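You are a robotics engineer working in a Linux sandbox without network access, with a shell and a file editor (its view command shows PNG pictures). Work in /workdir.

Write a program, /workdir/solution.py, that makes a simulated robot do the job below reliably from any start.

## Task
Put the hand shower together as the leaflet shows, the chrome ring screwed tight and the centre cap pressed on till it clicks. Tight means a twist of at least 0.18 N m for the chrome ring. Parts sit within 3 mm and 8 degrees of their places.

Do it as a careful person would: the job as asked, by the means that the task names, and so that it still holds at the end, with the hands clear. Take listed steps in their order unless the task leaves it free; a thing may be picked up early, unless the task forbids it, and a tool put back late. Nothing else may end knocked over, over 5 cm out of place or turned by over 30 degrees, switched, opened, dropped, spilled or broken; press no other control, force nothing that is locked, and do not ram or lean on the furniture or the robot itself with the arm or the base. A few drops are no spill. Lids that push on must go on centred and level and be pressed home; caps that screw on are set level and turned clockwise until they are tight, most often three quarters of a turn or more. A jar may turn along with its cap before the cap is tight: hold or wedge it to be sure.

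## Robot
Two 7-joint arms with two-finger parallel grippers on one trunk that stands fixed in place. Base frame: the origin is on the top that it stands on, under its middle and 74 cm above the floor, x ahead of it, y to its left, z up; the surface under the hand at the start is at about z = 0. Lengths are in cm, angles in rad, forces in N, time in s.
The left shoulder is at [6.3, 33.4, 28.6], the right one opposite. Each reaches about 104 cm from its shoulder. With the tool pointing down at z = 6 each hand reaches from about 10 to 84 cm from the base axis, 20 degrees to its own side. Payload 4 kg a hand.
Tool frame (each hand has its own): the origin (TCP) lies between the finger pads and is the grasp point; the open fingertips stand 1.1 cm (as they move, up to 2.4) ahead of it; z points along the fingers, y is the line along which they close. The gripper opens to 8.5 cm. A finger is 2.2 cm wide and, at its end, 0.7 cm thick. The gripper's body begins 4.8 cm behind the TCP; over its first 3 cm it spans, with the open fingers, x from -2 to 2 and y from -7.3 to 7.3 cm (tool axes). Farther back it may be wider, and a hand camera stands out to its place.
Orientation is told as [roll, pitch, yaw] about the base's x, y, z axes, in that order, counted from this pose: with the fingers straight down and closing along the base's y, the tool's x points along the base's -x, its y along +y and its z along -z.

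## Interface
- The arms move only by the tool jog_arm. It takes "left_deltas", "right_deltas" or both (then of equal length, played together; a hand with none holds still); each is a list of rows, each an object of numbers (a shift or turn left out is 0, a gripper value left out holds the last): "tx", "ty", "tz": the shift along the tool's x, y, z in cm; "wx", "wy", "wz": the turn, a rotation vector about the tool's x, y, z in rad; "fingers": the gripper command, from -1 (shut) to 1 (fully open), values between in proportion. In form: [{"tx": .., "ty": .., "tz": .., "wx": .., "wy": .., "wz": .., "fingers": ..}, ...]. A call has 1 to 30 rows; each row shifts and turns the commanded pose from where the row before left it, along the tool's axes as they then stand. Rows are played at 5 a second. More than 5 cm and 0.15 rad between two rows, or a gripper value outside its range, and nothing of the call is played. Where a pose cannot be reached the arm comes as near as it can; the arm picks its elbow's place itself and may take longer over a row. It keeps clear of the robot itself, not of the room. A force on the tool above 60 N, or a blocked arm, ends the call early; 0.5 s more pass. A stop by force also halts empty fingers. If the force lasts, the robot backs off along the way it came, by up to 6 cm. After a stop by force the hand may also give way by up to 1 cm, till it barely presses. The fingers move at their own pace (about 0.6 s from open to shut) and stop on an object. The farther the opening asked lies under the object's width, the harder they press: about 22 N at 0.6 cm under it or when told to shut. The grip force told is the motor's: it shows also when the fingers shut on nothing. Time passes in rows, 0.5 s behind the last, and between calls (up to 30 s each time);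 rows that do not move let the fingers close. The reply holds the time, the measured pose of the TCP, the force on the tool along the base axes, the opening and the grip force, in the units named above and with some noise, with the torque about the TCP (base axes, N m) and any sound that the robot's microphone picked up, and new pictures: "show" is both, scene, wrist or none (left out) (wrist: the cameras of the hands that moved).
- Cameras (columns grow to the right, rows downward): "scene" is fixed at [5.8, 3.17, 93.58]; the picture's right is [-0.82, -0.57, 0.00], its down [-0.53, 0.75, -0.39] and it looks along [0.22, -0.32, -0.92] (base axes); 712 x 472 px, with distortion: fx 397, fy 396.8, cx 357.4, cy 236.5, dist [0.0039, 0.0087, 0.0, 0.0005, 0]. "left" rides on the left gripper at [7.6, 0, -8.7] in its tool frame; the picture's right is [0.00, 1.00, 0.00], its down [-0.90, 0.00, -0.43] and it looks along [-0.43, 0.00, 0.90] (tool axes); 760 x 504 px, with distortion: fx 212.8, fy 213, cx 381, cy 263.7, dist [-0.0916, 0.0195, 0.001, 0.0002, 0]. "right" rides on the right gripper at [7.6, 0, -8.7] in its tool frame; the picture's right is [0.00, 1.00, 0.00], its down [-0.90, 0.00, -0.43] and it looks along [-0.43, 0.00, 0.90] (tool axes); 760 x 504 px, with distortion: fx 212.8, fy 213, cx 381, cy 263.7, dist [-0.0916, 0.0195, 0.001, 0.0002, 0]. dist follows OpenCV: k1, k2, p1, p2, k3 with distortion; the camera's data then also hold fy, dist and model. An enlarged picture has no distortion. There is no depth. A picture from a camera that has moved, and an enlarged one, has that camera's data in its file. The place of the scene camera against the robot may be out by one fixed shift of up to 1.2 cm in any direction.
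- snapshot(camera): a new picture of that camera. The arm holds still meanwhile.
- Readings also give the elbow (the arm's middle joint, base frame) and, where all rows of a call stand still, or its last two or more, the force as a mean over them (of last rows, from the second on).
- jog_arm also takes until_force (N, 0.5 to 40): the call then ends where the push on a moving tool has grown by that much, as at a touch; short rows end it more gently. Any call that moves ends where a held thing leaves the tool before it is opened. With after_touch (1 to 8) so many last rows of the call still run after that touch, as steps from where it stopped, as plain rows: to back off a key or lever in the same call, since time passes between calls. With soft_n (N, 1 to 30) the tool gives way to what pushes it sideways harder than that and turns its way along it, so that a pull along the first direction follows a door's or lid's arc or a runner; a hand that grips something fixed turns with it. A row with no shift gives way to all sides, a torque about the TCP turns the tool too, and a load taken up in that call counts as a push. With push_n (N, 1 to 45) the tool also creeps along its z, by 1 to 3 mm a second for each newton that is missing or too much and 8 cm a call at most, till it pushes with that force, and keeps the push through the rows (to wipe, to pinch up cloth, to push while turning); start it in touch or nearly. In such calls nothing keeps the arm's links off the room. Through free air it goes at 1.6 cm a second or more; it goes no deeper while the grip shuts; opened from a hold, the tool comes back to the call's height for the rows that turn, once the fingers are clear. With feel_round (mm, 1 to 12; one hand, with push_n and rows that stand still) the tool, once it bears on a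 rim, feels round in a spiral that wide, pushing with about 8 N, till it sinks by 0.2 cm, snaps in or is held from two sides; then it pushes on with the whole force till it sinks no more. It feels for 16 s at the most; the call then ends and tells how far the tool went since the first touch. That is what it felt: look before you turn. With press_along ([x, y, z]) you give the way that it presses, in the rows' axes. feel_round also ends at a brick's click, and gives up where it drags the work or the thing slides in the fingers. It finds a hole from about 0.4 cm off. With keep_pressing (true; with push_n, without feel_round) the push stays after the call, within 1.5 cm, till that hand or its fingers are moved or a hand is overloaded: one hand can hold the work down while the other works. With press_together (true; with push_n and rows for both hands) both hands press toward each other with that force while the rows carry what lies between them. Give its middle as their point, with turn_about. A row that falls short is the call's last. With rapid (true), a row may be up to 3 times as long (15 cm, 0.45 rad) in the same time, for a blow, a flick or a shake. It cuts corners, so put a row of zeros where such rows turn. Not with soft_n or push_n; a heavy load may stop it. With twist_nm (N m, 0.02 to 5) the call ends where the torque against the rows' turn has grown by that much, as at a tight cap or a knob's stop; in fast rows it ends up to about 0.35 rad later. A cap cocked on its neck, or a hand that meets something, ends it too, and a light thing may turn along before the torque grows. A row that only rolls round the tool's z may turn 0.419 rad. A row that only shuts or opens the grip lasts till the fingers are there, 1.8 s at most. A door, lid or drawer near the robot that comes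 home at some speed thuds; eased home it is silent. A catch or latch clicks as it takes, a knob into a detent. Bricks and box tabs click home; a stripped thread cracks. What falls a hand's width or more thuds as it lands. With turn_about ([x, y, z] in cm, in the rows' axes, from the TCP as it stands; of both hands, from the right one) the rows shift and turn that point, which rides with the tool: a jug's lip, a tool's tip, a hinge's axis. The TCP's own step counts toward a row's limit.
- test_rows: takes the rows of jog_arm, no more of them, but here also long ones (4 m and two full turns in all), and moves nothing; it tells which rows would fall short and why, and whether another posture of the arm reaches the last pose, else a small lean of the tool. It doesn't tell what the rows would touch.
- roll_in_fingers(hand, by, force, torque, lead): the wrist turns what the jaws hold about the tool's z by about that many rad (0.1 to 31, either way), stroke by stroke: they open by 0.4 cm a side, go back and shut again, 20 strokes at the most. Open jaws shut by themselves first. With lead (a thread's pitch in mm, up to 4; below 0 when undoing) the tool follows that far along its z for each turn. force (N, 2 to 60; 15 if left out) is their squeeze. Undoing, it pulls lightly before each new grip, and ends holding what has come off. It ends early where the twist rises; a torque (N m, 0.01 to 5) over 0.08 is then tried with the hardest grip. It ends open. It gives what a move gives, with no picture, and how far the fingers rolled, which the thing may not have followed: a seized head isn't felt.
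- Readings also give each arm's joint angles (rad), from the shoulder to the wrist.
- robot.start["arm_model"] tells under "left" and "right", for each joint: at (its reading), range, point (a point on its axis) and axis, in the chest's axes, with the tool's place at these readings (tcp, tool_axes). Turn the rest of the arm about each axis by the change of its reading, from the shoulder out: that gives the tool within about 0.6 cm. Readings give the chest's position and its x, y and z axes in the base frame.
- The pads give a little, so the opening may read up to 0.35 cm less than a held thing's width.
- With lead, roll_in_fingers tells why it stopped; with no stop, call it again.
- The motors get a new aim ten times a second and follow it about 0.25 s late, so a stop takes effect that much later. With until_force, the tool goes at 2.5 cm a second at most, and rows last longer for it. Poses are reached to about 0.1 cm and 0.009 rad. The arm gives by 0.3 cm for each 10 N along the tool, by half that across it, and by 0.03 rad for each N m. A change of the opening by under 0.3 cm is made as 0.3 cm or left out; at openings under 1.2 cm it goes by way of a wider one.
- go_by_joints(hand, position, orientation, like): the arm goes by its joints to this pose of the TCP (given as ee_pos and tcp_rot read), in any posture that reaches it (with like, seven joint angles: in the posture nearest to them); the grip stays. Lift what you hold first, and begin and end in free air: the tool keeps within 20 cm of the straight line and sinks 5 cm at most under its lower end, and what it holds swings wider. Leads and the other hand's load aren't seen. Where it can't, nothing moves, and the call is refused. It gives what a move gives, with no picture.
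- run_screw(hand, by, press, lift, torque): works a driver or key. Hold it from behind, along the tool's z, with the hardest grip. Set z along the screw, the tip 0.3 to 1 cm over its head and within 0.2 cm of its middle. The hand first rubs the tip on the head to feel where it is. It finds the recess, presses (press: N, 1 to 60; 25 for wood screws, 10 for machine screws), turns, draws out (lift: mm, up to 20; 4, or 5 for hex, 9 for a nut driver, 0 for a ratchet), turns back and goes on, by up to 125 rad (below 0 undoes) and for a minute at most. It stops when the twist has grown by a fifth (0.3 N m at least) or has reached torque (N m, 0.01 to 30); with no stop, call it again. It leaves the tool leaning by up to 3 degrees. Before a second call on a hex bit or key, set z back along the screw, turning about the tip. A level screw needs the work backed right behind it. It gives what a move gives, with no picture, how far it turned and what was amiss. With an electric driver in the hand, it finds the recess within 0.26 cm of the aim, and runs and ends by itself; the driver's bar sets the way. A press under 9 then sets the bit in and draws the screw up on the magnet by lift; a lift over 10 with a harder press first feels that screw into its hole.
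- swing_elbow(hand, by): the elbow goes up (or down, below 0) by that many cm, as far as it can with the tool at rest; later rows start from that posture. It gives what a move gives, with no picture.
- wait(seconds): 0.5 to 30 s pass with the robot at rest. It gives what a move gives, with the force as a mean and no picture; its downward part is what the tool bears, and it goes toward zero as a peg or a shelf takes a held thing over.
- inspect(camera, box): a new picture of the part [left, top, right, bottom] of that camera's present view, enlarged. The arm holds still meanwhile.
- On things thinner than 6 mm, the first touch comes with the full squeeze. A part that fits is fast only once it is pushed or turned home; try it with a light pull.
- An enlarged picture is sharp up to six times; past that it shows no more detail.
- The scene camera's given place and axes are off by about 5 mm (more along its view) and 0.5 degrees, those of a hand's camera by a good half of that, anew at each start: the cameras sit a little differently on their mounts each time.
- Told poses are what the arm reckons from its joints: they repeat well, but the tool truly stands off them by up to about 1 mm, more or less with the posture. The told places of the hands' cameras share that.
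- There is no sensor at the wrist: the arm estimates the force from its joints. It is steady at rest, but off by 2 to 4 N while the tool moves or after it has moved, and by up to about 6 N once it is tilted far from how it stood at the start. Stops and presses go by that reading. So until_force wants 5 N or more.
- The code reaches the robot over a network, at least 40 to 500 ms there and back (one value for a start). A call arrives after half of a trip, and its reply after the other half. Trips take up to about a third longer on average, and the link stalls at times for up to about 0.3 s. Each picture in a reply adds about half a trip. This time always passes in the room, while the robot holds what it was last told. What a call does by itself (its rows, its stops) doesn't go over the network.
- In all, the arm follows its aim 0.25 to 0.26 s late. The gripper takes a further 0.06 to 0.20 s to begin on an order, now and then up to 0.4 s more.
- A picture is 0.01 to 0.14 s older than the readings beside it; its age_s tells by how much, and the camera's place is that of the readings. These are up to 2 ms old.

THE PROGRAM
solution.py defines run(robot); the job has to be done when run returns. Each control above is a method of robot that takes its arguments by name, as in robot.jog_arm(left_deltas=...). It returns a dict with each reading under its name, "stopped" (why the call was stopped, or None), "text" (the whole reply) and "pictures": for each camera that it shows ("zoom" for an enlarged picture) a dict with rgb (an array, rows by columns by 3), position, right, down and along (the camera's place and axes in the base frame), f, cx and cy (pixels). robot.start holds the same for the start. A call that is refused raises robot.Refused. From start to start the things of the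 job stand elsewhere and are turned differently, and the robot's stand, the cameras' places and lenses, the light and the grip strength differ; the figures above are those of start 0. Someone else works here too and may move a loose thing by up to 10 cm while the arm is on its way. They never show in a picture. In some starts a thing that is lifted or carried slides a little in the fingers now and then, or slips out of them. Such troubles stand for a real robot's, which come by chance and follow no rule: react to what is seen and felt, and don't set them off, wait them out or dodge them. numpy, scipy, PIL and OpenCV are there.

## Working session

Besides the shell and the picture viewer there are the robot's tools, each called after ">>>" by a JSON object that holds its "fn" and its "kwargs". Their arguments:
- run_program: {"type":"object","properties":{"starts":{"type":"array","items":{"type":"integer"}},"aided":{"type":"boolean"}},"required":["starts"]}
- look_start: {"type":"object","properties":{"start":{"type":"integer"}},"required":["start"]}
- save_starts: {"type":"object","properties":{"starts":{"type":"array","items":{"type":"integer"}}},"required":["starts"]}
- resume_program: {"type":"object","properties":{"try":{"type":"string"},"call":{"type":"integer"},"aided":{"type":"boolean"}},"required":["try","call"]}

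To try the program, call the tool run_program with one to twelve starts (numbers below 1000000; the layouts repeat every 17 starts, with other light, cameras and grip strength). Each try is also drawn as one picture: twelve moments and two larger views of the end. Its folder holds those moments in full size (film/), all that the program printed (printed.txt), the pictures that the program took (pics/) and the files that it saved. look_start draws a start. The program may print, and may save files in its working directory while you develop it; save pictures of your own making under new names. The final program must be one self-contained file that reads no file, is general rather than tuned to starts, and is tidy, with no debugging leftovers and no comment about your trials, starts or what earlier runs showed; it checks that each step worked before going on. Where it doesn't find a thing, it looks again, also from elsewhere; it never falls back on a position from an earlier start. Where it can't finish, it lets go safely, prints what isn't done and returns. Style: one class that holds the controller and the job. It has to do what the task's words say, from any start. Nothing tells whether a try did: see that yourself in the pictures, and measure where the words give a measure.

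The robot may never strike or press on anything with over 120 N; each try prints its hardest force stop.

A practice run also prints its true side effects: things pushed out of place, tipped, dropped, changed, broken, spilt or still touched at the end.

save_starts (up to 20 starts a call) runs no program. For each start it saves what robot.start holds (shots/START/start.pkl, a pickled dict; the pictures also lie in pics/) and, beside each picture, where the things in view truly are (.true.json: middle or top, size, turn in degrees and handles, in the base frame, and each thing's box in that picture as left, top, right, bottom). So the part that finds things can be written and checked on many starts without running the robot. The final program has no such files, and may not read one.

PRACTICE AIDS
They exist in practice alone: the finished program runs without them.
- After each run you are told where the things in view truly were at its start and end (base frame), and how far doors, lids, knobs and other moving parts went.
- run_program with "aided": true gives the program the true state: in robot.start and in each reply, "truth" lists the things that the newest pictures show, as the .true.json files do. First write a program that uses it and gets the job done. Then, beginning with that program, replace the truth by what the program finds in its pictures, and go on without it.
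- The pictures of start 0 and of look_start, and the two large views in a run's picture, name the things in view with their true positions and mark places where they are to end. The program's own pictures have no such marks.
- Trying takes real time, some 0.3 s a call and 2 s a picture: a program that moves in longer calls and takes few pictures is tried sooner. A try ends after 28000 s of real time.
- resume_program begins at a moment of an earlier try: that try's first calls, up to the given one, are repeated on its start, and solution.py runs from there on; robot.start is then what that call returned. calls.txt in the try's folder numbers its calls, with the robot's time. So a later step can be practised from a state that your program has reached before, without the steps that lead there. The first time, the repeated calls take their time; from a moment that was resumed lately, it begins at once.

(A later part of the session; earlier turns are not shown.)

```bash
cd /workdir && sed -n 420,840p main.py
```

```text
            azimuth = bearing(wrist - shoulder)
            tilts = [np.arctan2(link @ unit(azimuth), link[2]) for link in (elbow - shoulder, wrist - elbow)]
            like = [-SIDE[hand] * azimuth, tilts[0], 0, tilts[1] - tilts[0], 0, np.pi - tilts[1],
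                    SIDE[hand] * (azimuth - pose[3])]
            with suppress(self.robot.Refused):
                self.state.update(self.robot.go_by_joints(hand=hand, position=self.state[hand + '_ee_pos'],
                                                          orientation=self.state[hand + '_tcp_rot'],
                                                          like=[float(angle) for angle in like]))
                self.resync(hand, turned=True)

    def parking(self, hand, keep_off):
        """Poses in which an idle arm is out of the way, one for each direction from its shoulder, best first."""
        outward = np.arange(-0.6, 1.7, 0.25)
        turn, far, height, heading = grid(outward, (30, 38, 47), (14, 22, 32), (-1.5, 0, 1.5)).T
        spots = self.shoulder[hand] + far[:, None] * unit(SIDE[hand] * turn)
        poses = np.column_stack([spots[:, :2], height, SIDE[hand] * turn + heading, 0 * turn])
        cost = risk((self.clearance(hand, poses, other=keep_off) - 2) / 2) + 2 * abs(turn - 0.4)
        cost += 0.05 * (far - height) + 0.2 * abs(poses[:, 3] - self.aim[hand][3]) + self.random.random(len(poses))
        order = np.argsort(cost)
        return poses[order[np.sort(np.unique(turn[order], return_index=True)[1])]]

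    # ------------------------------------------------------------------ seeing

    @staticmethod
    def view(picture):
        return SimpleNamespace(rgb=picture['rgb'], position=np.array(picture['position'], float),
                               axes=np.column_stack([picture['right'], picture['down'], picture['along']]),
                               focal=np.array([picture['f'], picture.get('fy', picture['f'])]),
                               middle=np.array([picture['cx'], picture['cy']]), dist=picture.get('dist', [0] * 5))

    @staticmethod
    def corrected(view, error):
        return SimpleNamespace(**{**vars(view), 'position': view.position + view.axes @ error[:3],
                                  'axes': view.axes @ Rotation.from_rotvec(error[3:6]).as_matrix()})

    @staticmethod
    def project(view, points):
        """Pixels of points; far outside the picture for those the camera faces away from."""
        rays = (points - view.position) @ view.axes
        flat = rays[..., :2] / np.maximum(rays[..., 2:], 1e-3)
        square = (flat ** 2).sum(-1, keepdims=True)
        bent = flat * (1 + view.dist[0] * square + view.dist[1] * square ** 2)
        return np.where(square < 9, view.middle + view.focal * bent, -1e4)

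    @staticmethod
    def unproject(view, pixels, height):
        """The points at that height behind pixels of an enlarged picture."""
        rays = np.append((pixels - view.middle) / view.focal, np.ones_like(pixels[..., :1]), -1) @ view.axes.T
        return view.position + rays * ((height - view.position[2]) / rays[..., 2])[..., None]

    def sample(self, view, image, points, border=cv2.BORDER_REPLICATE):
        pixels = self.project(view, points).astype(np.float32)
        return cv2.remap(image, pixels[..., 0], pixels[..., 1], cv2.INTER_LINEAR, borderMode=border)

    def from_above(self, view, image, middle, half, cell, border=cv2.BORDER_REPLICATE):
        """The level plane through `middle` as a map with rows along x, and the points of that map."""
        steps = np.arange(-round(half / cell), round(half / cell) + 1) * cell
        points = (grid(steps, steps, [0]) + middle[:3]).reshape(len(steps), len(steps), 3)
        blur = 0.4 * cell * view.focal[0] / length(middle[:3] - view.position)
        return self.sample(view, cv2.GaussianBlur(image, None, max(blur, 0.7)), points, border), points

    @staticmethod
    def tones(view):
        return np.log(view.rgb.astype(np.float32) + 12)

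    @staticmethod
    def colours(view):
        """Masks of the colours that tell the parts, the leaflet and the table apart."""
        rgb = cv2.GaussianBlur(view.rgb.astype(np.float32), None, 1.0) + 4
        light, red, yellow = np.log(rgb.mean(-1)), np.log(rgb[..., 0] / rgb[..., 1]), np.log(rgb[..., 1] / rgb[..., 2])
        return {'wood': (red > 0.1) & (yellow > 0.05) & (red + yellow > 0.28) & (light > 3.2),
                'white': (abs(red) + abs(yellow) < 0.24) & (light > 4.75),
                'dark': (red + yellow < 0.28) & (light < 4.9) | (light < 3.2),
                'blue': (red < -0.08) & (yellow < -0.08),
                'green': (red < -0.1) & (yellow > 0.08),
                'red': (red - yellow > 0.35) & (light > 3.2),
                'orange': (red > np.median(red) + 0.2) & (rgb[..., 0] > 50)}

    def shoot(self, hand, box):
        """An enlarged picture, with the tool's position and axes at that moment."""
        view = self.view(self.robot.inspect(camera=hand, box=[int(side) for side in box])['pictures']['zoom'])
        axes = view.axes @ self.mount[hand][1].T
        view.tool = view.position - axes @ self.mount[hand][0], axes
        return self.corrected(view, self.camera_error.get(hand, np.zeros(6)))

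    def close_up(self, hand, point, radius):
        """An enlarged picture of all that lies within the radius of a point."""
        position, axes = self.measured(hand)
        camera = self.view(self.robot.start['pictures'][hand])
        camera.position, camera.axes = position + axes @ self.mount[hand][0], axes @ self.mount[hand][1]
        pixels = self.project(camera, point[:3] + radius * unit(np.arange(12) * np.pi / 6))
        size = np.array(camera.rgb.shape[1::-1])
        half = np.minimum(np.maximum(np.ptp(pixels, axis=0) / 2 + 4, size / 12), size / 2)
        middle = np.clip((pixels.max(0) + pixels.min(0)) / 2, half, size - half)
        return self.shoot(hand, [*middle - half, *middle + half])

    @staticmethod
    def rim_points(view, part, middle):
        """Points on a part's round edges from the middle of its top, and the way across each edge."""
        points, normals, sight = [], [], view.position - middle[:3]
        for radius, depth in part.rims:
            across = unit(np.linspace(0, 2 * np.pi, int(40 + 25 * radius), endpoint=False))
            if depth > 0.5:
                across = across[across @ unit(bearing(sight)) > 0.3]
            spread = part.bulge * abs(across @ sight - radius) / sight[2] * (1 if radius >= part.radius else -1)
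            points.append((radius + spread[:, None]) * across - [0, 0, depth])
            normals.append(across)
        return np.concatenate(points), np.concatenate(normals)

    def edge_field(self, view, image, middle, half, cell):
        """A map of the level plane: the doubled direction of its edges as numbers of a size up to 1, and its points."""
        flat, points = self.from_above(view, image, middle, half, cell)
        slope_x, slope_y = np.gradient(cv2.GaussianBlur(flat, None, 1.0), axis=(0, 1))
        field = ((slope_x + 1j * slope_y) ** 2).sum(2)
        return field / (abs(field) + (0.016 + 0.2 * cell) ** 2), points

    def likeness(self, view, image, part, middle, search, cell):
        """For the points around `middle`: how much the edges there run like the part's rims (up to 1)."""
        offsets, normals = self.rim_points(view, part, middle)
        offsets = self.unproject(view, self.project(view, middle + offsets), middle[2]) - middle
        ways = np.exp(2j * bearing(normals))
        if cell > 0.1:  # from afar the wheel's vanes show better than its hub
            offsets = np.concatenate([offsets, *(distance * normals for distance in part.vanes)])
            ways = np.concatenate([ways, *(-ways for _ in part.vanes)])
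        margin = int(abs(offsets).max() / cell) + 2
        field, points = self.edge_field(view, image, middle, search + margin * cell, cell)
        stencil = np.zeros((2 * margin + 1,) * 2, np.complex64)
        np.add.at(stencil, tuple(np.rint(offsets[:, :2] / cell).astype(int).T + margin), ways)
        score = sum(cv2.matchTemplate(np.float32(half(field)), np.float32(half(stencil)), cv2.TM_CCORR)
                    for half in (np.real, np.imag))
        return score / len(offsets), points[margin:-margin, margin:-margin]

    def match(self, view, image, part, guess, search):
        """Where within `search` of the guess the part fits best, and how well."""
        cell = max(0.02, (search + part.radius) / 130, 0.7 * length(guess - view.position) / view.focal[0])
        score, points = self.likeness(view, image, part, guess, search, min(cell, 0.1))
        return points[np.unravel_index(score.argmax(), score.shape)], score.max()

    def refine(self, view, image, part, middle):
        """Fits the part's rims to the edges next to them."""
        image = cv2.GaussianBlur(image, None, 1.0)
        pixel = length(middle - view.position) / view.focal[0]
        offsets, normals = self.rim_points(view, part, middle)
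        for window in (0.06 + 1.5 * pixel, 0.03 + 1.5 * pixel):
            steps = np.linspace(-window, window, 41)
            lines = (middle + offsets)[:, None] + normals[:, None] * steps[:, None]
            slope = length(np.gradient(cv2.GaussianBlur(self.sample(view, image, lines), (9, 1), 0), axis=1))
            peak, strength = slope.argmax(1), slope.max(1) * pixel / (steps[1] - steps[0])
            weight = np.minimum(strength / 0.04, 1) * (peak > 2) * (peak < 38)
            edges = self.project(view, lines[np.arange(len(lines)), peak])

            flat = self.unproject(view, edges, middle[2] + offsets[:, 2])[:, :2]
            fit = least_squares(lambda centre: weight * (length(flat - centre) - length(offsets[:, :2])),
                                middle[:2], loss='soft_l1', f_scale=pixel / 2)
            middle = np.append(fit.x, middle[2])
        return middle

    def marks_turn(self, view, image, part, middle):
        """Which way the part's spots point, or None if they do not show."""
        turns = np.radians(np.arange(360.0))
        contrast, scale = np.zeros(360), view.focal[0] / length(middle - view.position)
        for distance, count, size in part.marks:
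            soft = cv2.GaussianBlur(image, None, max(0.5 * size * scale, 0.5))
            circle = self.sample(view, soft, middle + distance * unit(turns[None]))[0]
            odd = (circle - np.median(circle, 0)) @ ([1, 0, -0.1] if part.name == WHEEL else [-1 / 3] * 3)
            for spot in range(count):
                contrast += np.roll(odd, -round(360 * spot / count)) / count / len(part.marks)
        return turns[contrast.argmax()] if contrast.max() > 0.08 else None

    def measure(self, view, part, guess, search, least=0.45, strict=False):
        """The place of a part near the guess and at its height. None if it fits worse than `least`, or
        if `strict` and its colour or its marks do not show or its hollow does."""
        image = self.tones(view)
        middle, score = self.match(view, image, part, guess[:3], search)
        if score < least:
            return None
        middle = self.refine(view, image, part, middle)
        turn = self.marks_turn(view, image, part, middle) if part.marks else guess[3]
        if strict and (turn is None or self.shows_colour(view, part, middle) < 0.15):
            return None
        if strict and part.hollow:
            underside = describe(part.name, part.radius, part.height, None, [(part.hollow, 0)])
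            if self.match(view, image, underside, middle, 0.04)[1] > 0.6:
                return None
        if turn is not None and part.name == DISC:
            hole = self.measure(view, HOLE, np.append(middle + HOLE_OFFSET * unit(turn), 0), 0.5)
            turn = turn if hole is None else bearing(hole[:3] - middle)
        return np.append(middle, guess[3] if turn is None else guess[3] + wrap(turn - guess[3], part.period))

    def on_or_off_rack(self, view, part, guess, search):
        """The guess at the height that fits the picture best."""
        if part.name not in (SEAL, PLATE):
            return guess
        tries = [self.unproject(view, self.project(view, guess[:3]), part.height + z) for z in (RACK_TOP, 0)]
        on, off = (self.match(view, self.tones(view), part, point, search)[1] for point in tries)
        return np.append(tries[int(off > on + 0.03)], guess[3])

    def shows_colour(self, view, part, place):
        """The share of a part's top that has its colour."""
        points = place[:3] + part.radius * np.linspace(0.3, 0.9, 8)[:, None, None] * unit(np.arange(48) * np.pi / 24)
        return self.sample(view, np.float32(self.colours(view)[part.colour]), points).mean() if part.colour else 1

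    def silhouette(self, view, part, poses):
        """For each pose of a part (centre, axis): pixels on the edges that the view would show, and
        the way out of the part across each, as long as that piece of edge."""
        circle, front = np.arange(24) * np.pi / 12, np.linspace(-1.3, 1.3, 11)
        rims = [rim for rim in (*part.rims, (part.hollow, 0)) if rim[0] and rim[1] < 0.5]
        edges = [grid([radius], circle, [0.5 - depth / part.height], [0]) for radius, depth in rims]
        if part.vanes:
            edges += [grid(part.vanes, circle, [0.5], [1]), grid([part.width / 2], front, [0], [2])]
        else:
            edges += [grid([part.radius], front, [-0.5], [0]), grid([part.radius], [-1.57, 1.57], front[::2] / 4, [2])]
        radius, angle, level, kind = np.vstack(edges).T[..., None]
        centre, sight = poses[:, None, :3], view.position - poses[:, None, :3]
        axis = poses[:, None, 3:] * np.sign((sight * poses[:, None, 3:]).sum(-1, keepdims=True))
        aside = normalised(np.cross(axis, sight))
        out = np.cos(angle) * np.cross(aside, axis) + np.sin(angle) * aside
        points = centre + radius * out + level * part.height * axis
        along = np.choose(kind.astype(int), [radius * np.cross(axis, out), out, 0.55 * part.height * axis])
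        pixels = self.project(view, points)
        across = (self.project(view, points + 0.02 * along) - pixels) @ [1j, -1]
        outward = (pixels - self.project(view, centre)) @ [1, 1j] * np.sign(radius[:, 0] - 0.9 * part.radius)
        return pixels, across * np.sign((across * outward.conj()).real)

    def pose_in_space(self, views, part, guess):
        """The centre and axis of a part that lies anyhow near the guess, and how well they fit the views.
        Random poses are bred against less and less blurred maps of the edges and of the part's tint."""
        cell, maps = 0.035, []
        for view in views:
            shrink = min(length(guess - view.position) / view.focal[0] / cell, 1)
            image = np.dstack([self.tones(view), self.colours(view).get(part.tint, np.zeros(view.rgb.shape[:2], bool))])
            image = cv2.resize(image, None, fx=shrink, fy=shrink, interpolation=cv2.INTER_AREA)
            down, right = np.gradient(cv2.GaussianBlur(image, None, 1.0), axis=(0, 1))
            field = ((right + 1j * down) ** 2)[..., :3].sum(2)
            field = np.dstack([field.real, field.imag]) / (abs(field)[..., None] + 0.0005)
            field -= cv2.GaussianBlur(field, None, 1.2 / cell)  # takes out the grain of the wood
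            maps.append((shrink, np.float32(np.dstack([field, right[..., 3], down[..., 3]]))))
        poses = np.column_stack([guess + self.random.uniform(-2.8, 2.8, (14000, 3)), self.random.normal(size=(14000, 3))])
        for blur in np.geomspace(0.26 * np.sqrt(part.radius), 0.03, 13) / cell:
            poses[:, 3:], score = normalised(poses[:, 3:]), 0
            for view, (shrink, image) in zip(views, maps):
                pixels, across = self.silhouette(view, part, poses)
                found = cv2.remap(cv2.GaussianBlur(image, None, blur), np.float32((pixels + 0.5) * shrink - 0.5),
                                  None, cv2.INTER_LINEAR)
                way = np.exp(-1j * np.angle(across))
                edge = (found[..., :2] @ [1, 1j] * way ** 2).real * np.hypot(1, blur / 2)
                tint = -(found[..., 2:] @ [1, 1j] * way).real * np.hypot(1, blur) * 2.5
                score += np.average(np.minimum(edge, 1) + tint, 1, abs(across) + 1e-9) / len(views)
            best = poses[np.argsort(-score)[:150]]
            change = self.random.standard_t(2, (1500, 6)) * 0.6 * blur * cell / np.repeat([1, part.radius], 3)
            poses = np.vstack([best, np.tile(best, (10, 1)) + change])
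        return best[0, :3], best[0, 3:], score.max()

    def shows_top(self, view, part, centre, axis):
        """Whether the view shows the part's top at the end that the axis points out of."""
        frame = Rotation.align_vectors([axis], [[0, 0, 1]])[0].as_matrix()
        facing = SimpleNamespace(**{**vars(view), 'position': (view.position - centre) @ frame,
                                    'axes': frame.T @ view.axes})
        top = np.array([0, 0, part.height / 2, 0])
        return normalised(facing.position)[2] > 0.3 and self.measure(facing, part, top, 0.4, 0.6, True) is not None

    def hidden_by_leaflet(self, view, points):
        sight = points[..., None, :] + (view.position - points[..., None, :]) * np.linspace(0, 1, 30)[:, None]
        return self.room_distance(sight).min(-1) < 0.5

    def candidates(self, view, part, least, count=3):
        """Spots on the table that look like a part in shape and colour, best first."""
        cell, height = 0.125, part.height + RACK_TOP * (part.name in (SEAL, PLATE))
        middle = self.unproject(view, np.array(view.rgb.shape[1::-1]) / 2, height)
        search = 0.9 * length(middle - view.position)
        score, points = self.likeness(view, self.tones(view), part, middle, search, cell)
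        if part.colour:
            mask = self.sample(view, np.float32(self.colours(view)[part.colour]), points, cv2.BORDER_CONSTANT)
            size = int(1.6 * part.radius / cell) | 1
            score += 0.4 * np.minimum(2 * cv2.blur(mask, (size, size)), 1) - 0.4
        found = []
        for _ in range(5 * count):
            point = points[np.unravel_index(score.argmax(), score.shape)]
            if score.max() < least or len(found) == count:
                break
            score[length(points - point) < 2] = 0
            taken = [length(point[:2] - place[:2]) < PARTS[known].radius for known, place in self.place.items()]
            if not any(taken) and not self.hidden_by_leaflet(view, point):
                found.append(np.append(point, 0))
        return found

    def shaft_turn(self, view, head):
        """The handle's turn, from its shaft: a band of lengthwise edges with wood on both sides. None if there is none."""
        cell, reach, turns = 0.125, 20, np.radians(np.arange(0, 360, 0.5))
        field, points = self.edge_field(view, self.tones(view), np.array([*head[:2], 1.25]), reach, cell)
        wood = self.sample(view, np.float32(self.colours(view)['wood']), points)

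        def band(image, *aside):
            offsets = grid(-np.arange(5, 17.5, 0.5), np.linspace(*aside, 9)) @ [1, 1j] * np.exp(1j * turns)[:, None]
            return image[tuple(np.rint((half(offsets) + reach) / cell).astype(int) for half in (np.real, np.imag))].mean(1)

        edges = -(band(field, -1.3, 1.3) * np.exp(-2j * turns)).real
        score = edges * (1 - band(wood, -1.3, 1.3)) * np.sqrt(0.2 + band(wood, -3.2, -1.3) * band(wood, 1.3, 3.2))
        return turns[score.argmax()] if score.max() > 0.15 else None

    def scan(self, hand, names, least):
        """Looks for parts in what the hand's camera sees from where it is."""
        view = self.shoot(hand, CLEAR_VIEW)
        for name in names:
            part = self.top if name == HANDLE else PARTS[name]
            for guess in self.candidates(view, part, least - 0.42):
                close = self.close_up(hand, guess, part.radius + 2)
                place = self.measure(close, part, self.on_or_off_rack(close, part, guess, 1.5), 1.5, least, True)
                if place is not None:
                    self.place[name] = place
                    break
        if HANDLE in names and HANDLE in self.place:
            head = self.place.pop(HANDLE)
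            turn = self.shaft_turn(self.shoot(self.overlook(head), CLEAR_VIEW), head)
            if turn is not None:
                self.place[HANDLE] = np.array([*head[:2], PARTS[HANDLE].height, turn])

    def overlook(self, spot, distance=38, unlike=()):
        """Brings a free hand's camera to look at a spot on the table, and returns that hand.
        It keeps away from where the views `unlike` were taken."""
        choices = []
        for hand in [hand for hand in SIDE if not self.held[hand]]:
            poses = np.pad(grid(np.arange(12) * np.pi / 6, (0, 0.3, 0.6)), ((0, 0), (3, 0)))
            axes = tool_axes(poses)
            poses[:, :3] = [*spot[:2], 0] - axes @ (self.mount[hand][0] + distance * np.array([-0.09, 0, 1]))
            poses = self.unwound(hand, poses)
            cost = risk(self.clearance(hand, poses, OPEN) - 1) + 5 * poses[:, 4] + self.random.random(len(poses))
            cost += 0.03 * length((poses - self.aim[hand])[:, :3]) + 0.5 * abs(poses[:, 3] - self.aim[hand][3])
            cost += sum(20 * np.exp(-length(poses[:, :3] + axes @ self.mount[hand][0] - view.position) / 8) for view in unlike)
            choices.append((cost.min(), hand, poses[cost.argmin()]))
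        _, hand, pose = min(choices, key=lambda choice: choice[0])
        self.travel(hand, pose)
        if self.state[hand + '_width'] < OPEN - 0.5:
            self.set_fingers(hand, OPEN)
        return hand

    def find(self, names, near=()):
        """Looks for parts around the spots `near`, then all over the table, twice."""
        for name in names:
            self.place.pop(name, None)
        spots = [spot for spot in SURVEY_SPOTS if np.append(spot, 0) @ unit(self.wall[1]) < self.wall[0] - 12]
        for least, spot in [(least, spot) for least in (0.74, 0.6) for spot in (*near, *spots)]:
            missing = [name for name in names if name not in self.place]
            if missing:
                self.scan(self.overlook(spot), missing, least)
        if not all(name in self.place for name in names):
            raise RuntimeError('not found: ' + ', '.join(name for name in names if name not in self.place))

    def map_room(self, views):
        """Finds the leaflet and the wall, both as pale against the wooden table."""
        cell, reach, levels = 0.5, 110, (0, 3, 6, 9, 12)
        maps = []
        for view in views:
            masks = self.colours(view)
            image = np.float32(np.dstack([masks['white'], masks['wood'], ~masks['wood']]))
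            maps.append([self.from_above(view, image, np.array([0, 0, z]), reach, cell, cv2.BORDER_CONSTANT)[0]
                         for z in levels])
        maps = np.array(maps)

        def contrast(level, pale, wood, layer=0):
            a, b = (np.rint((np.clip(p[..., :2], -reach, reach) + reach) / cell).astype(int) for p in (pale, wood))
            return (maps[:, level, a[..., 0], a[..., 1], layer] * maps[:, level, b[..., 0], b[..., 1], 1]).sum(0).mean(-1)

        def leaflet_score(poses, gap):
            foot, back, side = poses[:, None] * [1, 1, 0], unit(poses[:, 2:]), unit(poses[:, 2:] + np.pi / 2)
            bottom = foot + np.linspace(-1, 1, 14)[:, None] * (LEAFLET_HALF_WIDTH - gap) * side
            score = 4 * contrast(0, bottom + gap * back, bottom - gap * back)
            outward = np.array([[1], [-1]]) * side
            for level, z in list(enumerate(levels))[1:]:
                edge = foot + z / np.tan(LEAFLET_SLOPE) * back + LEAFLET_HALF_WIDTH * outward
                score += contrast(level, edge - gap * outward, edge + gap * outward)
            return score / 8

        poses = grid(np.arange(20, 80, 2.0), np.arange(-50, 51, 2.0), np.arange(-2.1, 2.11, 0.1))
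        best = poses[leaflet_score(poses, 2.5).argmax()]
        poses = best + grid(np.arange(-3, 3.1, 0.3), np.arange(-3, 3.1, 0.3), np.arange(-0.12, 0.121, 0.02))
        score = leaflet_score(poses, 1.5) + leaflet_score(poses, 0.6)
        x, y, away = poses[score.argmax()]
        self.leaflet = np.array([x, y, 0]), away

        walls = grid(np.arange(30, 110, 0.5), away + np.arange(-0.2, 0.21, 0.01))
        back, side = unit(walls[:, 1:]), unit(walls[:, 1:] + np.pi / 2)
        behind = walls[:, 0] - back[:, 0] @ self.leaflet[0] - LEAFLET_HALF_WIDTH * abs(np.sin(walls[:, 1] - away))
        room = walls[:, 0] - np.max([back[:, 0] @ shoulder for shoulder in self.shoulder.values()], 0)
        possible = (behind > LEAFLET_DEPTH - 1) & (behind < LEAFLET_DEPTH + 12) & (room > 10)
        line = walls[:, :1, None] * back + np.arange(-100, 101, 2.0)[:, None] * side
        edge = sum(contrast(0, line + gap * back, line - gap * back, 2) for gap in (0.5, 1.5, 4)) / 3
        self.wall = walls[(2 * possible + edge - 0.001 * behind - 0.002 * np.minimum(room, 20)).argmax()]
        return score.max()

    def survey(self):
        """Finds the leaflet, the wall and all parts."""
        views = [self.view(picture) for picture in self.robot.start['pictures'].values()]
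        for spot in SURVEY_SPOTS:
            if self.map_room(views) > 2.7:
                break
            hand = self.overlook(spot)
            views.append(self.view(self.robot.snapshot(camera=hand)['pictures'][hand]))
        self.find(SEARCH_ORDER)
        self.rack = [self.place[name][:2] for name in (SEAL, PLATE) if self.place[name][2] > RACK_TOP]

    def calibrate(self, hand):
        """Finds how the hand's camera truly sits, from pictures of one large part from several sides."""
        def stations(name):
            back, height, turn = np.array([(*stand, turn) for turn in np.arange(-2.4, 2.5, 0.6)
                                           for stand in ((0, 4), (7.6, 9), (3, 18))]).T
            heading = bearing(self.place[name][:3] - self.shoulder[hand]) + turn
            poses = np.column_stack([self.place[name][:3] - back[:, None] * unit(heading), heading, 0 * heading])
            poses[:, 2] = np.maximum(poses[:, 2] + height, 5.5)
            free = (self.clearance(hand, poses, OPEN) > 1).reshape(-1, 3).all(1)
            poses = poses.reshape(-1, 3, 5)[free]
            return poses[np.linspace(0, len(poses) - 1, 3).astype(int)] if len(poses) else poses

        targets = {name: stations(name) for name in (DISC, CHAMBER, PLATE)}
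        name = max(targets, key=lambda name: np.ptp(targets[name][..., 3]) if len(targets[name]) else -1)
        poses = [pose for index, group in enumerate(targets[name]) for pose in group[::1 if index % 2 else -1]]
        self.camera_error[hand], views = np.zeros(6), []
        for pose in poses:
            self.travel(hand, pose)
            views.append(self.close_up(hand, self.place[name], 3.8))
        self.lift(hand, 3)
```

```bash
cd /workdir && sed -n 840,1260p main.py
```

```text
        self.lift(hand, 3)

        def misfit(values):
            points = [self.unproject(self.corrected(view, values), pixel, place[2]) for view, pixel in sightings]
            return np.append((np.array(points)[:, :2] - values[6:]) / 0.03, values[:6] / ([0.3] * 3 + [0.005] * 3))

        place, error = self.place.pop(name), np.zeros(6)
        for missing in (len(views) // 2, 1):
            seen = [self.measure(self.corrected(view, error), PARTS[name], place, 1.4) for view in views]
            sightings = [(view, self.project(self.corrected(view, error), spot[:3]))
                         for view, spot in zip(views, seen) if spot is not None]
            if len(sightings) < max(len(views) - missing, 3):
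                raise RuntimeError(f'the {name} left the view of the {hand} camera')
            fit = least_squares(misfit, np.append(error, place[:2]))
            error, place[:2] = fit.x[:6], fit.x[6:]
        if abs(fit.fun).max() > 5:
            raise RuntimeError(f'the pictures of the {hand} camera do not agree')
        self.camera_error[hand], self.place[name] = error, place
        return fit

    # ------------------------------------------------------- choosing how to hold

    @staticmethod
    def grips(name, along=(7.5, 9.5, 11.5), leans=np.arange(-3, 6) * 0.15):
        """All ways to take a part; the handle is taken that far along its shaft."""
        part = PARTS[name]
        headings = {HANDLE: np.arange(2) * np.pi, WHEEL: (np.arange(8) + 0.5) * np.pi / 4}
        offsets = {HANDLE: along, SEAL: (-2.6, 2.6)}
        heading, lean, offset = grid(headings.get(name, np.arange(24) * np.pi / 12), leans,
                                     offsets.get(name, [0])).T
        cos, sin = np.cos(lean), np.sin(lean)
        ahead = offset * np.cos(heading) * (name == HANDLE) - sin
        up = part.height - part.bite - 1.1 * abs(sin)
        return np.column_stack([ahead * cos + up * sin, offset * (name == SEAL),
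                                ahead * sin - up * cos + fingertip(part.width), heading, lean])

    @staticmethod
    def seats(name, handle):
        """The places on the head where a part may end."""
        part = PARTS[name]
        x, y, _ = handle[:3] + (name == STRAINER) * HOLE_OFFSET * unit(handle[3])
        return grid([x], [y], [part.seat + part.height], handle[3] + np.arange(0, 2 * np.pi - 0.01, part.period))

    def looking_down(self, hand, poses, head):
        """The poses raised and shifted so that the camera is right over the head."""
        poses = raised(poses, HOVER)
        poses[..., :2] = (head[:3] - tool_axes(poses) @ self.mount[hand][0])[..., :2]
        return poses

    def effort(self, hand, name, places, grips, head=None):
        """How awkward each of the places is in each of the grips; with `head`, the places are seats on it."""
        poses = self.unwound(hand, holding(places[:, None], grips).reshape(-1, 5))
        needed = [poses, raised(poses, HOVER)] + ([] if head is None else [self.looking_down(hand, poses, head)])
        skip = (name,) if head is None else (name, HANDLE)
        cost = risk(np.min([self.clearance(hand, each, PARTS[name].width + FINGER_PLAY, skip) for each in needed], 0))
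        cost += 0.2 * abs(poses[:, 3] - bearing(poses[:, :3] - self.shoulder[hand]))
        if head is not None:
            cost += 200 * (abs(poses[:, 4]) > 0.16) + 200 * (name == STRAINER) * abs(np.sin(poses[:, 3] - head[3]))
        return cost.reshape(len(places), len(grips))

    def plan(self, name, goals, head=None, tip=None):
        """The cost, hand, grip and goal of the best way to bring a part to one of the goals.
        `tip` is the fingers' lean as they take it and as they let go, where these are to differ."""
        choices, place = [], self.place[name]
        grips = self.grips(name, leans=tip[:1]) if tip else self.grips(name)
        ends = np.column_stack([grips[:, :4], grips[:, 4] + (tip[1] - tip[0] if tip else 0)])
        awkward = (20 if name in (SEAL, PLATE) else 10) * abs(grips[:, 4]) + 2 * (grips[:, 4] != 0)
        for hand in SIDE:
            cost = self.effort(hand, name, place[None], grips)[0] + 0.02 * length(place[:3] - self.aim[hand][:3])
            cost += awkward * (not tip) + (name == HANDLE) * (length(grips[:, :3]) - 7.5) / 2
            best = np.argsort(cost + 200 * (head is not None) * (abs(grips[:, 4]) > 0.16))[:24]
            cost = cost[best] + self.effort(hand, name, goals, ends[best], head) + 0.02 * length(goals - place)[:, None]
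            goal, grip = np.unravel_index(cost.argmin(), cost.shape)
            choices.append((cost.min(), hand, grips[best[grip]], goals[goal]))
        return min(choices, key=lambda choice: choice[0])

    def screw_plan(self, handle):
        """The cost, the turning hand, its first and last pose in a stroke, and the other hand's grip on the shaft."""
        choices, grips = [], self.grips(HANDLE, (11, 13.5, 16))
        upright = next(grip for grip in self.grips(RING) if not grip[3:].any())
        for hand, holder in OTHER.items():
            turns = bearing(handle[:3] - self.shoulder[hand]) + np.linspace(2.7, -2.7, 19)
            sweep = holding(grid(handle[:1], handle[1:2], [PARTS[RING].seat + PARTS[RING].height], turns), upright)
            holds = self.body(holder, self.unwound(holder, holding(handle, grips)), 3)
            room = np.min([np.minimum(self.apart(self.body(hand, poses, 7.4), holds),
                                      self.clearance(hand, poses, 7.4, (HANDLE, RING))[:, None])
                           for poses in (sweep, raised(sweep, HOVER))], 0)
            hold_cost = self.effort(holder, HANDLE, handle[None], grips)[0] + 2 * abs(grips[:, 4])
            for count in (4, 7, 10):
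                cost = risk(np.array([room[first:first + count + 1].min(0) for first in range(19 - count)]) - 0.5)
                cost += hold_cost + 10 / count
                first, grip = np.unravel_index(cost.argmin(), cost.shape)
                choices.append((cost.min(), hand, sweep[[first, first + count]], grips[grip]))
        return min(choices, key=lambda choice: choice[0])

    def work_cost(self, handle):
        """How awkward the job is with the handle at this place."""
        seats, grips = self.seats(STRAINER, handle), self.grips(STRAINER)
        upright = grips[~grips[:, 3:].any(1)]
        return self.screw_plan(handle)[0] + min(self.effort(hand, STRAINER, seats, upright, handle).min() for hand in SIDE)

    def free_places(self, name, count):
        """Places on the table that are clear of everything and in easy reach of both arms, best first."""
        turns = np.arange(12) * np.pi / 6
        places = grid(np.arange(20, 58, 4), np.arange(-24, 25, 4), [PARTS[name].height], turns[:12 if name == HANDLE else 1])
        outlines, others = np.array([self.outline(name, place) for place in places]), self.obstacles((name,))
        free = (length(outlines[:, :, None, :2] - others[:, :2]) - others[:, 2] - outlines[..., 2:3]).min((1, 2))
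        free = np.minimum(free, self.room_distance(outlines[..., :3] * [1, 1, 0] + [0, 0, 8]).min(1) - 5)
        reach = np.array([length(places[:, :2] - shoulder[:2]) for shoulder in self.shoulder.values()])
        near = self.place[name] if name in self.place else self.place[HANDLE]
        cost = risk(free / 2 - 1) + (((reach - 47) / 15) ** 4).sum(0) + 0.02 * length((places - near)[:, :2])
        best = places[np.argsort(cost)[:count]]
        return best if name == HANDLE else np.array([place + [0, 0, 0, turn] for place in best for turn in turns])

    # ---------------------------------------------------------------- handling

    def sight(self, hand, name, place):
        """The place of a part that should lie right under the hand."""
        part = PARTS[name]
        view = self.close_up(hand, place, part.radius + 1.6)
        seen = self.measure(view, part, self.on_or_off_rack(view, part, place, 1.4), 1.4, 0.6)
        if seen is None or abs(seen[3] - place[3]) > 0.25:
            raise RuntimeError(f'the {name} is no longer where it was seen')
        return seen

    def take(self, hand, name, grip):
        """Goes to a part, looks at it on the way down and shuts the fingers on it."""
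        part = PARTS[name]
        pose = self.unwound(hand, holding(self.place[name], grip))
        self.travel(hand, raised(pose, HOVER), [pose])
        self.set_fingers(hand, part.width + FINGER_PLAY * (1 + (name == HANDLE)))
        place = self.place.pop(name)
        if name != HANDLE:
            place = self.sight(hand, name, place)
            pose = self.unwound(hand, holding(place, grip))
        self.move(hand, raised(pose, HOVER), raised(pose, part.height - part.bite + 0.6))
        if name != HANDLE:
            view = self.close_up(hand, place, part.radius + 0.6)
            if self.match(view, self.tones(view), part, place[:3], 0.4)[1] < 0.45:
                raise RuntimeError(f'the {name} is no longer under the fingers')
        if self.lower(hand, pose[2] + 0.1, 0.3) > pose[2] + 0.4:
            raise RuntimeError(f'the fingers met something on the way down to the {name}')
        self.settle(hand, pose, 0.06)
        width = self.set_fingers(hand, part.width - 0.6)
        if abs(width - part.width) > 0.3:
            raise RuntimeError(f'the fingers missed the {name}')
        position, axes = self.measured(hand)
        offset = (place[:3] - position) @ axes
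        self.place[name] = place
        self.held[hand] = SimpleNamespace(name=name, width=width, balls=[],
                                          grip=np.array([offset[0], grip[1], offset[2], *grip[3:]]))

    def pick_up(self, hand, name, grip):
        self.take(hand, name, grip)
        load, pose = self.held[hand], self.aim[hand]
        for x, y, radius, _ in self.outline(name):
            middle = np.array([x, y, self.place[name][2] - PARTS[name].height + radius / 2])
            centres = (middle + radius / 2 * unit(np.arange(6) * np.pi / 3) - pose[:3]) @ tool_axes(pose)
            load.balls += [(*centre, radius / 2) for centre in centres]
        del self.place[name]
        self.lift(hand, CARRY)

    def check_load(self, hand):
        load = self.held[hand]
        if load and (self.state[hand + '_width'] < load.width - 0.3 or 'left the tool' in (self.state['stopped'] or '')):
            self.held[hand] = None
            raise RuntimeError(f'the {load.name} slipped out of the fingers')

    def release(self, hand):
        load, self.held[hand] = self.held[hand], None
        self.set_fingers(hand, max(load.width + 0.7 + 2 * (load.name == HANDLE), 1.25))
        self.back_off(hand)

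    def set_down(self, hand, goal):
        load = self.held[hand]
        pose = self.unwound(hand, holding(goal, load.grip))
        self.travel(hand, raised(pose, CARRY + abs(pose[4])), [raised(pose, HOVER), pose])
        self.lower(hand, pose[2] - 0.3)
        self.place[load.name] = goal.copy()
        self.release(hand)

    def locate_head(self, hand):
        """Measures the head from right above. Returns that picture, or None if the handle had to be sought."""
        known = self.place[HANDLE]
        head = np.array([*known[:2], self.top.height, known[3]])
        view = self.close_up(hand, head, 3.9)
        head = hole = self.measure(view, self.top, head, 1.2)
        if head is not None and WHEEL not in self.done:
            part, height = (PARTS[STRAINER], 4.0) if STRAINER in self.done else (HOLE, head[2])
            hole = self.measure(view, part, np.array([*self.seats(STRAINER, head)[0, :2], height, 0]), 0.45)
            if hole is not None:
                known[3] += wrap(bearing(hole - head) - known[3])
        if hole is None:
            self.find([HANDLE], [known])
            return None
        known[:2] = head[:2]
        return view

    def approach_head(self, name, grip, hands):
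        """Measures the head with the handiest hand. Returns that hand, its seat for the part, and the picture."""
        for _ in range(3):
            head = self.place[HANDLE]
            seats = self.seats(name, head)
            cost = np.array([self.effort(hand, name, seats, grip[None], head)[:, 0] for hand in hands])
            cost += [0.3 * abs(self.unwound(hand, holding(seats, grip))[:, 3] - self.aim[hand][3])
                     + 0.03 * length(head[:3] - self.aim[hand][:3]) for hand in hands]
            if cost.min() > 60:
                raise RuntimeError('the head is out of reach')
            which, index = np.unravel_index(cost.argmin(), cost.shape)
            hand = hands[which]
            pose = self.unwound(hand, holding(seats[index], grip))
            self.travel(hand, self.looking_down(hand, pose, head), [raised(pose, HOVER), pose])
            view = self.locate_head(hand)
            if view:
                return hand, self.seats(name, self.place[HANDLE])[index], view
        raise RuntimeError('the head cannot be made out')

    def measure_load(self, hand):
        """Looks how the part sits in the fingers now."""
        load, (position, axes) = self.held[hand], self.measured(hand)
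        expected = np.append(position + axes @ load.grip[:3], bearing(axes[:, 0]) - load.grip[3])
        view = self.close_up(hand, expected, PARTS[load.name].radius + 0.8)
        seen = self.measure(view, PARTS[load.name], expected, 0.7)
        if seen is None:
            raise RuntimeError(f'the {load.name} has shifted in the fingers')
        axes = view.tool[1]
        load.grip[:4] = *(seen[:3] - view.tool[0]) @ axes, load.grip[3] + np.clip(expected[3] - seen[3], -0.2, 0.2)

    def put_on(self, hand):
        """Brings the load onto its seat and lets go of it there."""
        load = self.held[hand]
        name, part = load.name, PARTS[load.name]
        _, seat, _ = self.approach_head(name, load.grip, [hand])
        pose = self.unwound(hand, holding(seat, load.grip))
        self.move(hand, raised(pose, HOVER), raised(pose, POST_TOP + 0.6 - part.seat))
        self.measure_load(hand)
        pose = self.unwound(hand, holding(seat, load.grip))
        self.settle(hand, raised(pose, part.entry + 0.4 - part.seat))
        pose[2] += SEAL_DROP * (name == SEAL)
        high = self.lower(hand, pose[2] - 0.4 * (name != SEAL)) - pose[2]
        for feel in ({}, {'feel_round': 1.5}, {'feel_round': 3}):
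            if high > 0.2 and name != SEAL:
                self.press(hand, [{}] * 10, push_n=8, press_along=list(-tool_axes(pose)[2]), **feel)
                high = self.aim[hand][2] - pose[2]
        if high > 0.25:
            raise RuntimeError(f'the {name} stops {high:.1f} cm above its seat')
        self.release(hand)

    def check_seated(self, name):
        """Looks from above whether the part lies at its seat. Returns a hand and its pose with the fingertips there."""
        grip = np.array([0, 0, fingertip(0), 0, 0])
        hand, seat, view = self.approach_head(CAP if name == CAP else SEAL, grip, list(SIDE))
        goal = self.seats(name, self.place[HANDLE])[0]
        seen = self.measure(view, PARTS[name], goal, 0.6)
        if seen is None or length((seen - goal)[:2]) > 0.25:
            raise RuntimeError(f'the {name} is not on its seat')
        return hand, self.unwound(hand, holding(seat, grip))

    def press_seal(self, hand, pose):
        """Feels with a fingertip on each side of the neck that the seal ring lies down on the shoulder."""
        pose[2] = SEAL_TOP + fingertip(5.35)
        self.set_fingers(hand, 5.35)
        self.move(hand, raised(pose, HOVER), raised(pose, 1.4))
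        self.settle(hand, raised(pose, 1.4))
        high = self.lower(hand, pose[2] - 0.1) - pose[2]
        self.lift(hand, HOVER)
        if high > 0.25:
            raise RuntimeError(f'the {SEAL} has not gone down over the neck')

    def press_cap(self, hand, pose):
        """Presses on the cap with shut fingers, harder and harder, till it clicks."""
        self.set_fingers(hand, 0)
        self.move(hand, raised(pose, HOVER), raised(pose, 0.8))
        self.settle(hand, raised(pose, 0.8), 0.08)
        self.lower(hand, pose[2] - 0.4)
        clicked = any(self.press(hand, [{}] * 8, push_n=force).get('heard') for force in (15, 25, 35, 45, 45))
        self.back_off(hand)
        if not clicked:
            raise RuntimeError(f'the {CAP} did not click')

    def screw_ring(self):
        """One hand holds the shaft; the other turns the ring clockwise, stroke by stroke, till it is tight."""
        self.find([HANDLE], [self.place[HANDLE]])
        _, hand, (first, last), hold = self.screw_plan(self.place[HANDLE])
        self.take(OTHER[hand], HANDLE, hold)
        self.travel(hand, raised(first, HOVER))
        self.set_fingers(hand, 7.4)
        ring = np.array([*first[:2], self.top.height, 0])
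        ring = self.measure(self.close_up(hand, ring, 4.2), self.top, ring, 1.4)
        if ring is None:
            raise RuntimeError(f'the {RING} cannot be made out')
        first[:2] = last[:2] = self.place[HANDLE][:2] = ring[:2]
        self.move(hand, raised(first, HOVER), raised(first, 2.5))
        self.lower(hand, first[2], 0.3)
        turned, sunk, stops = 0, 0, 0
        while stops < 2 and turned < 25:
            self.settle(hand, raised(first, -sunk), 0.06)
            self.set_fingers(hand, PARTS[RING].width - 0.8)
            start = self.measured(hand)[0][2]
            rows = [{'wz': 0.05}] * 8 if stops else [{'wz': 0.15}] * int((first[3] - last[3]) / 0.15)
            self.aim[hand] = (first + last) / 2
            stopped = self.press(hand, rows, push_n=6, twist_nm=TIGHT_NM)['stopped']
            turned, sunk = turned + first[3] - self.aim[hand][3], sunk + start - self.aim[hand][2]
            stops = stops + 1 if 'torque' in (stopped or '') else 0
            self.set_fingers(hand, 6.9)
        self.back_off(hand)
        self.release(OTHER[hand])
        if stops < 2:
            raise RuntimeError(f'the {RING} does not get tight')
        self.top.height -= THREAD_SINK

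    # ----------------------------------------------------------------- the job

    def arrange_handle(self):
        """Moves the handle to a better place if the job cannot be done well where it lies."""
        cost = self.work_cost(self.place[HANDLE])
        if cost < 8:
            return
        self.find([HANDLE], [self.place[HANDLE]])
        goals = self.free_places(HANDLE, 60)
        costs = np.array([self.work_cost(goal) for goal in goals])
        detour, hand, grip, goal = self.plan(HANDLE, goals[costs < costs.min() + 1.5])
        if costs.min() + detour / 4 + 3 < cost:
            self.pick_up(hand, HANDLE, grip)
            self.set_down(hand, goal)

    def bring(self, name):
        """Picks a part up and puts it on, by way of a handier spot on the table where that is needed."""
        cost, hand, grip, _ = self.plan(name, self.seats(name, self.place[HANDLE]), self.place[HANDLE])
        if cost > 12:
            detour, helper, first_grip, spot = self.plan(name, self.free_places(name, 5))
            if detour + 6 < cost:
                self.pick_up(helper, name, first_grip)
                self.set_down(helper, spot)
                cost, hand, grip, _ = self.plan(name, self.seats(name, self.place[HANDLE]), self.place[HANDLE])
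        if cost > 100:
            raise RuntimeError(f'there is no room to take the {name}')
        self.pick_up(hand, name, grip)
        self.put_on(hand)

    def fit(self, name):
        """One step of the leaflet."""
        if name not in self.done:
            self.bring(name)
            self.done.append(name)
            if name in (DISC, CHAMBER, PLATE, RING):
                self.top = on_top(PARTS[name], PARTS[name].seat + PARTS[name].height)
        hand, pose = self.check_seated(name)
        if name == SEAL:
            self.press_seal(hand, pose)
        if name == CAP:
            self.press_cap(hand, pose)
        if name == RING:
            self.screw_ring()

    def free_hands(self):
        """Gets both hands empty and off the work. A part that is carried is laid on the table."""
        for hand in SIDE:
            load, width = self.held[hand], self.state[hand + '_width']
            if load and (load.name in self.place or width < load.width - 0.3):
                self.held[hand] = None
            if not self.held[hand]:
                self.set_fingers(hand, max(width + 1, 1.25))
            if self.aim[hand][2] < 12:
                self.back_off(hand)
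        for hand, load in self.held.items():
            if load:
                goals = self.free_places(load.name, 10)
                self.set_down(hand, goals[self.effort(hand, load.name, goals, load.grip[None]).argmin()])

    def insist(self, step, *arguments):
        """Does a step. After a mishap it frees the hands, seeks what is lost and begins the step again."""
        for attempt in range(ATTEMPTS):
            try:
                if attempt:
                    spot = self.aim[self.active]
                    self.free_hands()
                    self.find([name for name in SEARCH_ORDER if name not in self.place and name not in self.done], [spot])
                return step(*arguments)
            except (RuntimeError, self.robot.Refused) as mishap:
                print(f'Mishap: {mishap}.')
        raise RuntimeError('too many mishaps in one step')

    def run(self):
        finished = 0
        try:
            self.insist(self.survey)
            for hand in SIDE:
                self.insist(self.calibrate, hand)
            self.insist(self.arrange_handle)
            for name in STEPS:
                self.insist(self.fit, name)
                finished += 1
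        except RuntimeError as reason:
            print(f'Giving up: {reason}. Not done: {", ".join(STEPS[finished:])}.')
        with suppress(RuntimeError, self.robot.Refused):
            self.free_hands()


def run(robot):
    ShowerAssembly(robot).run()
```

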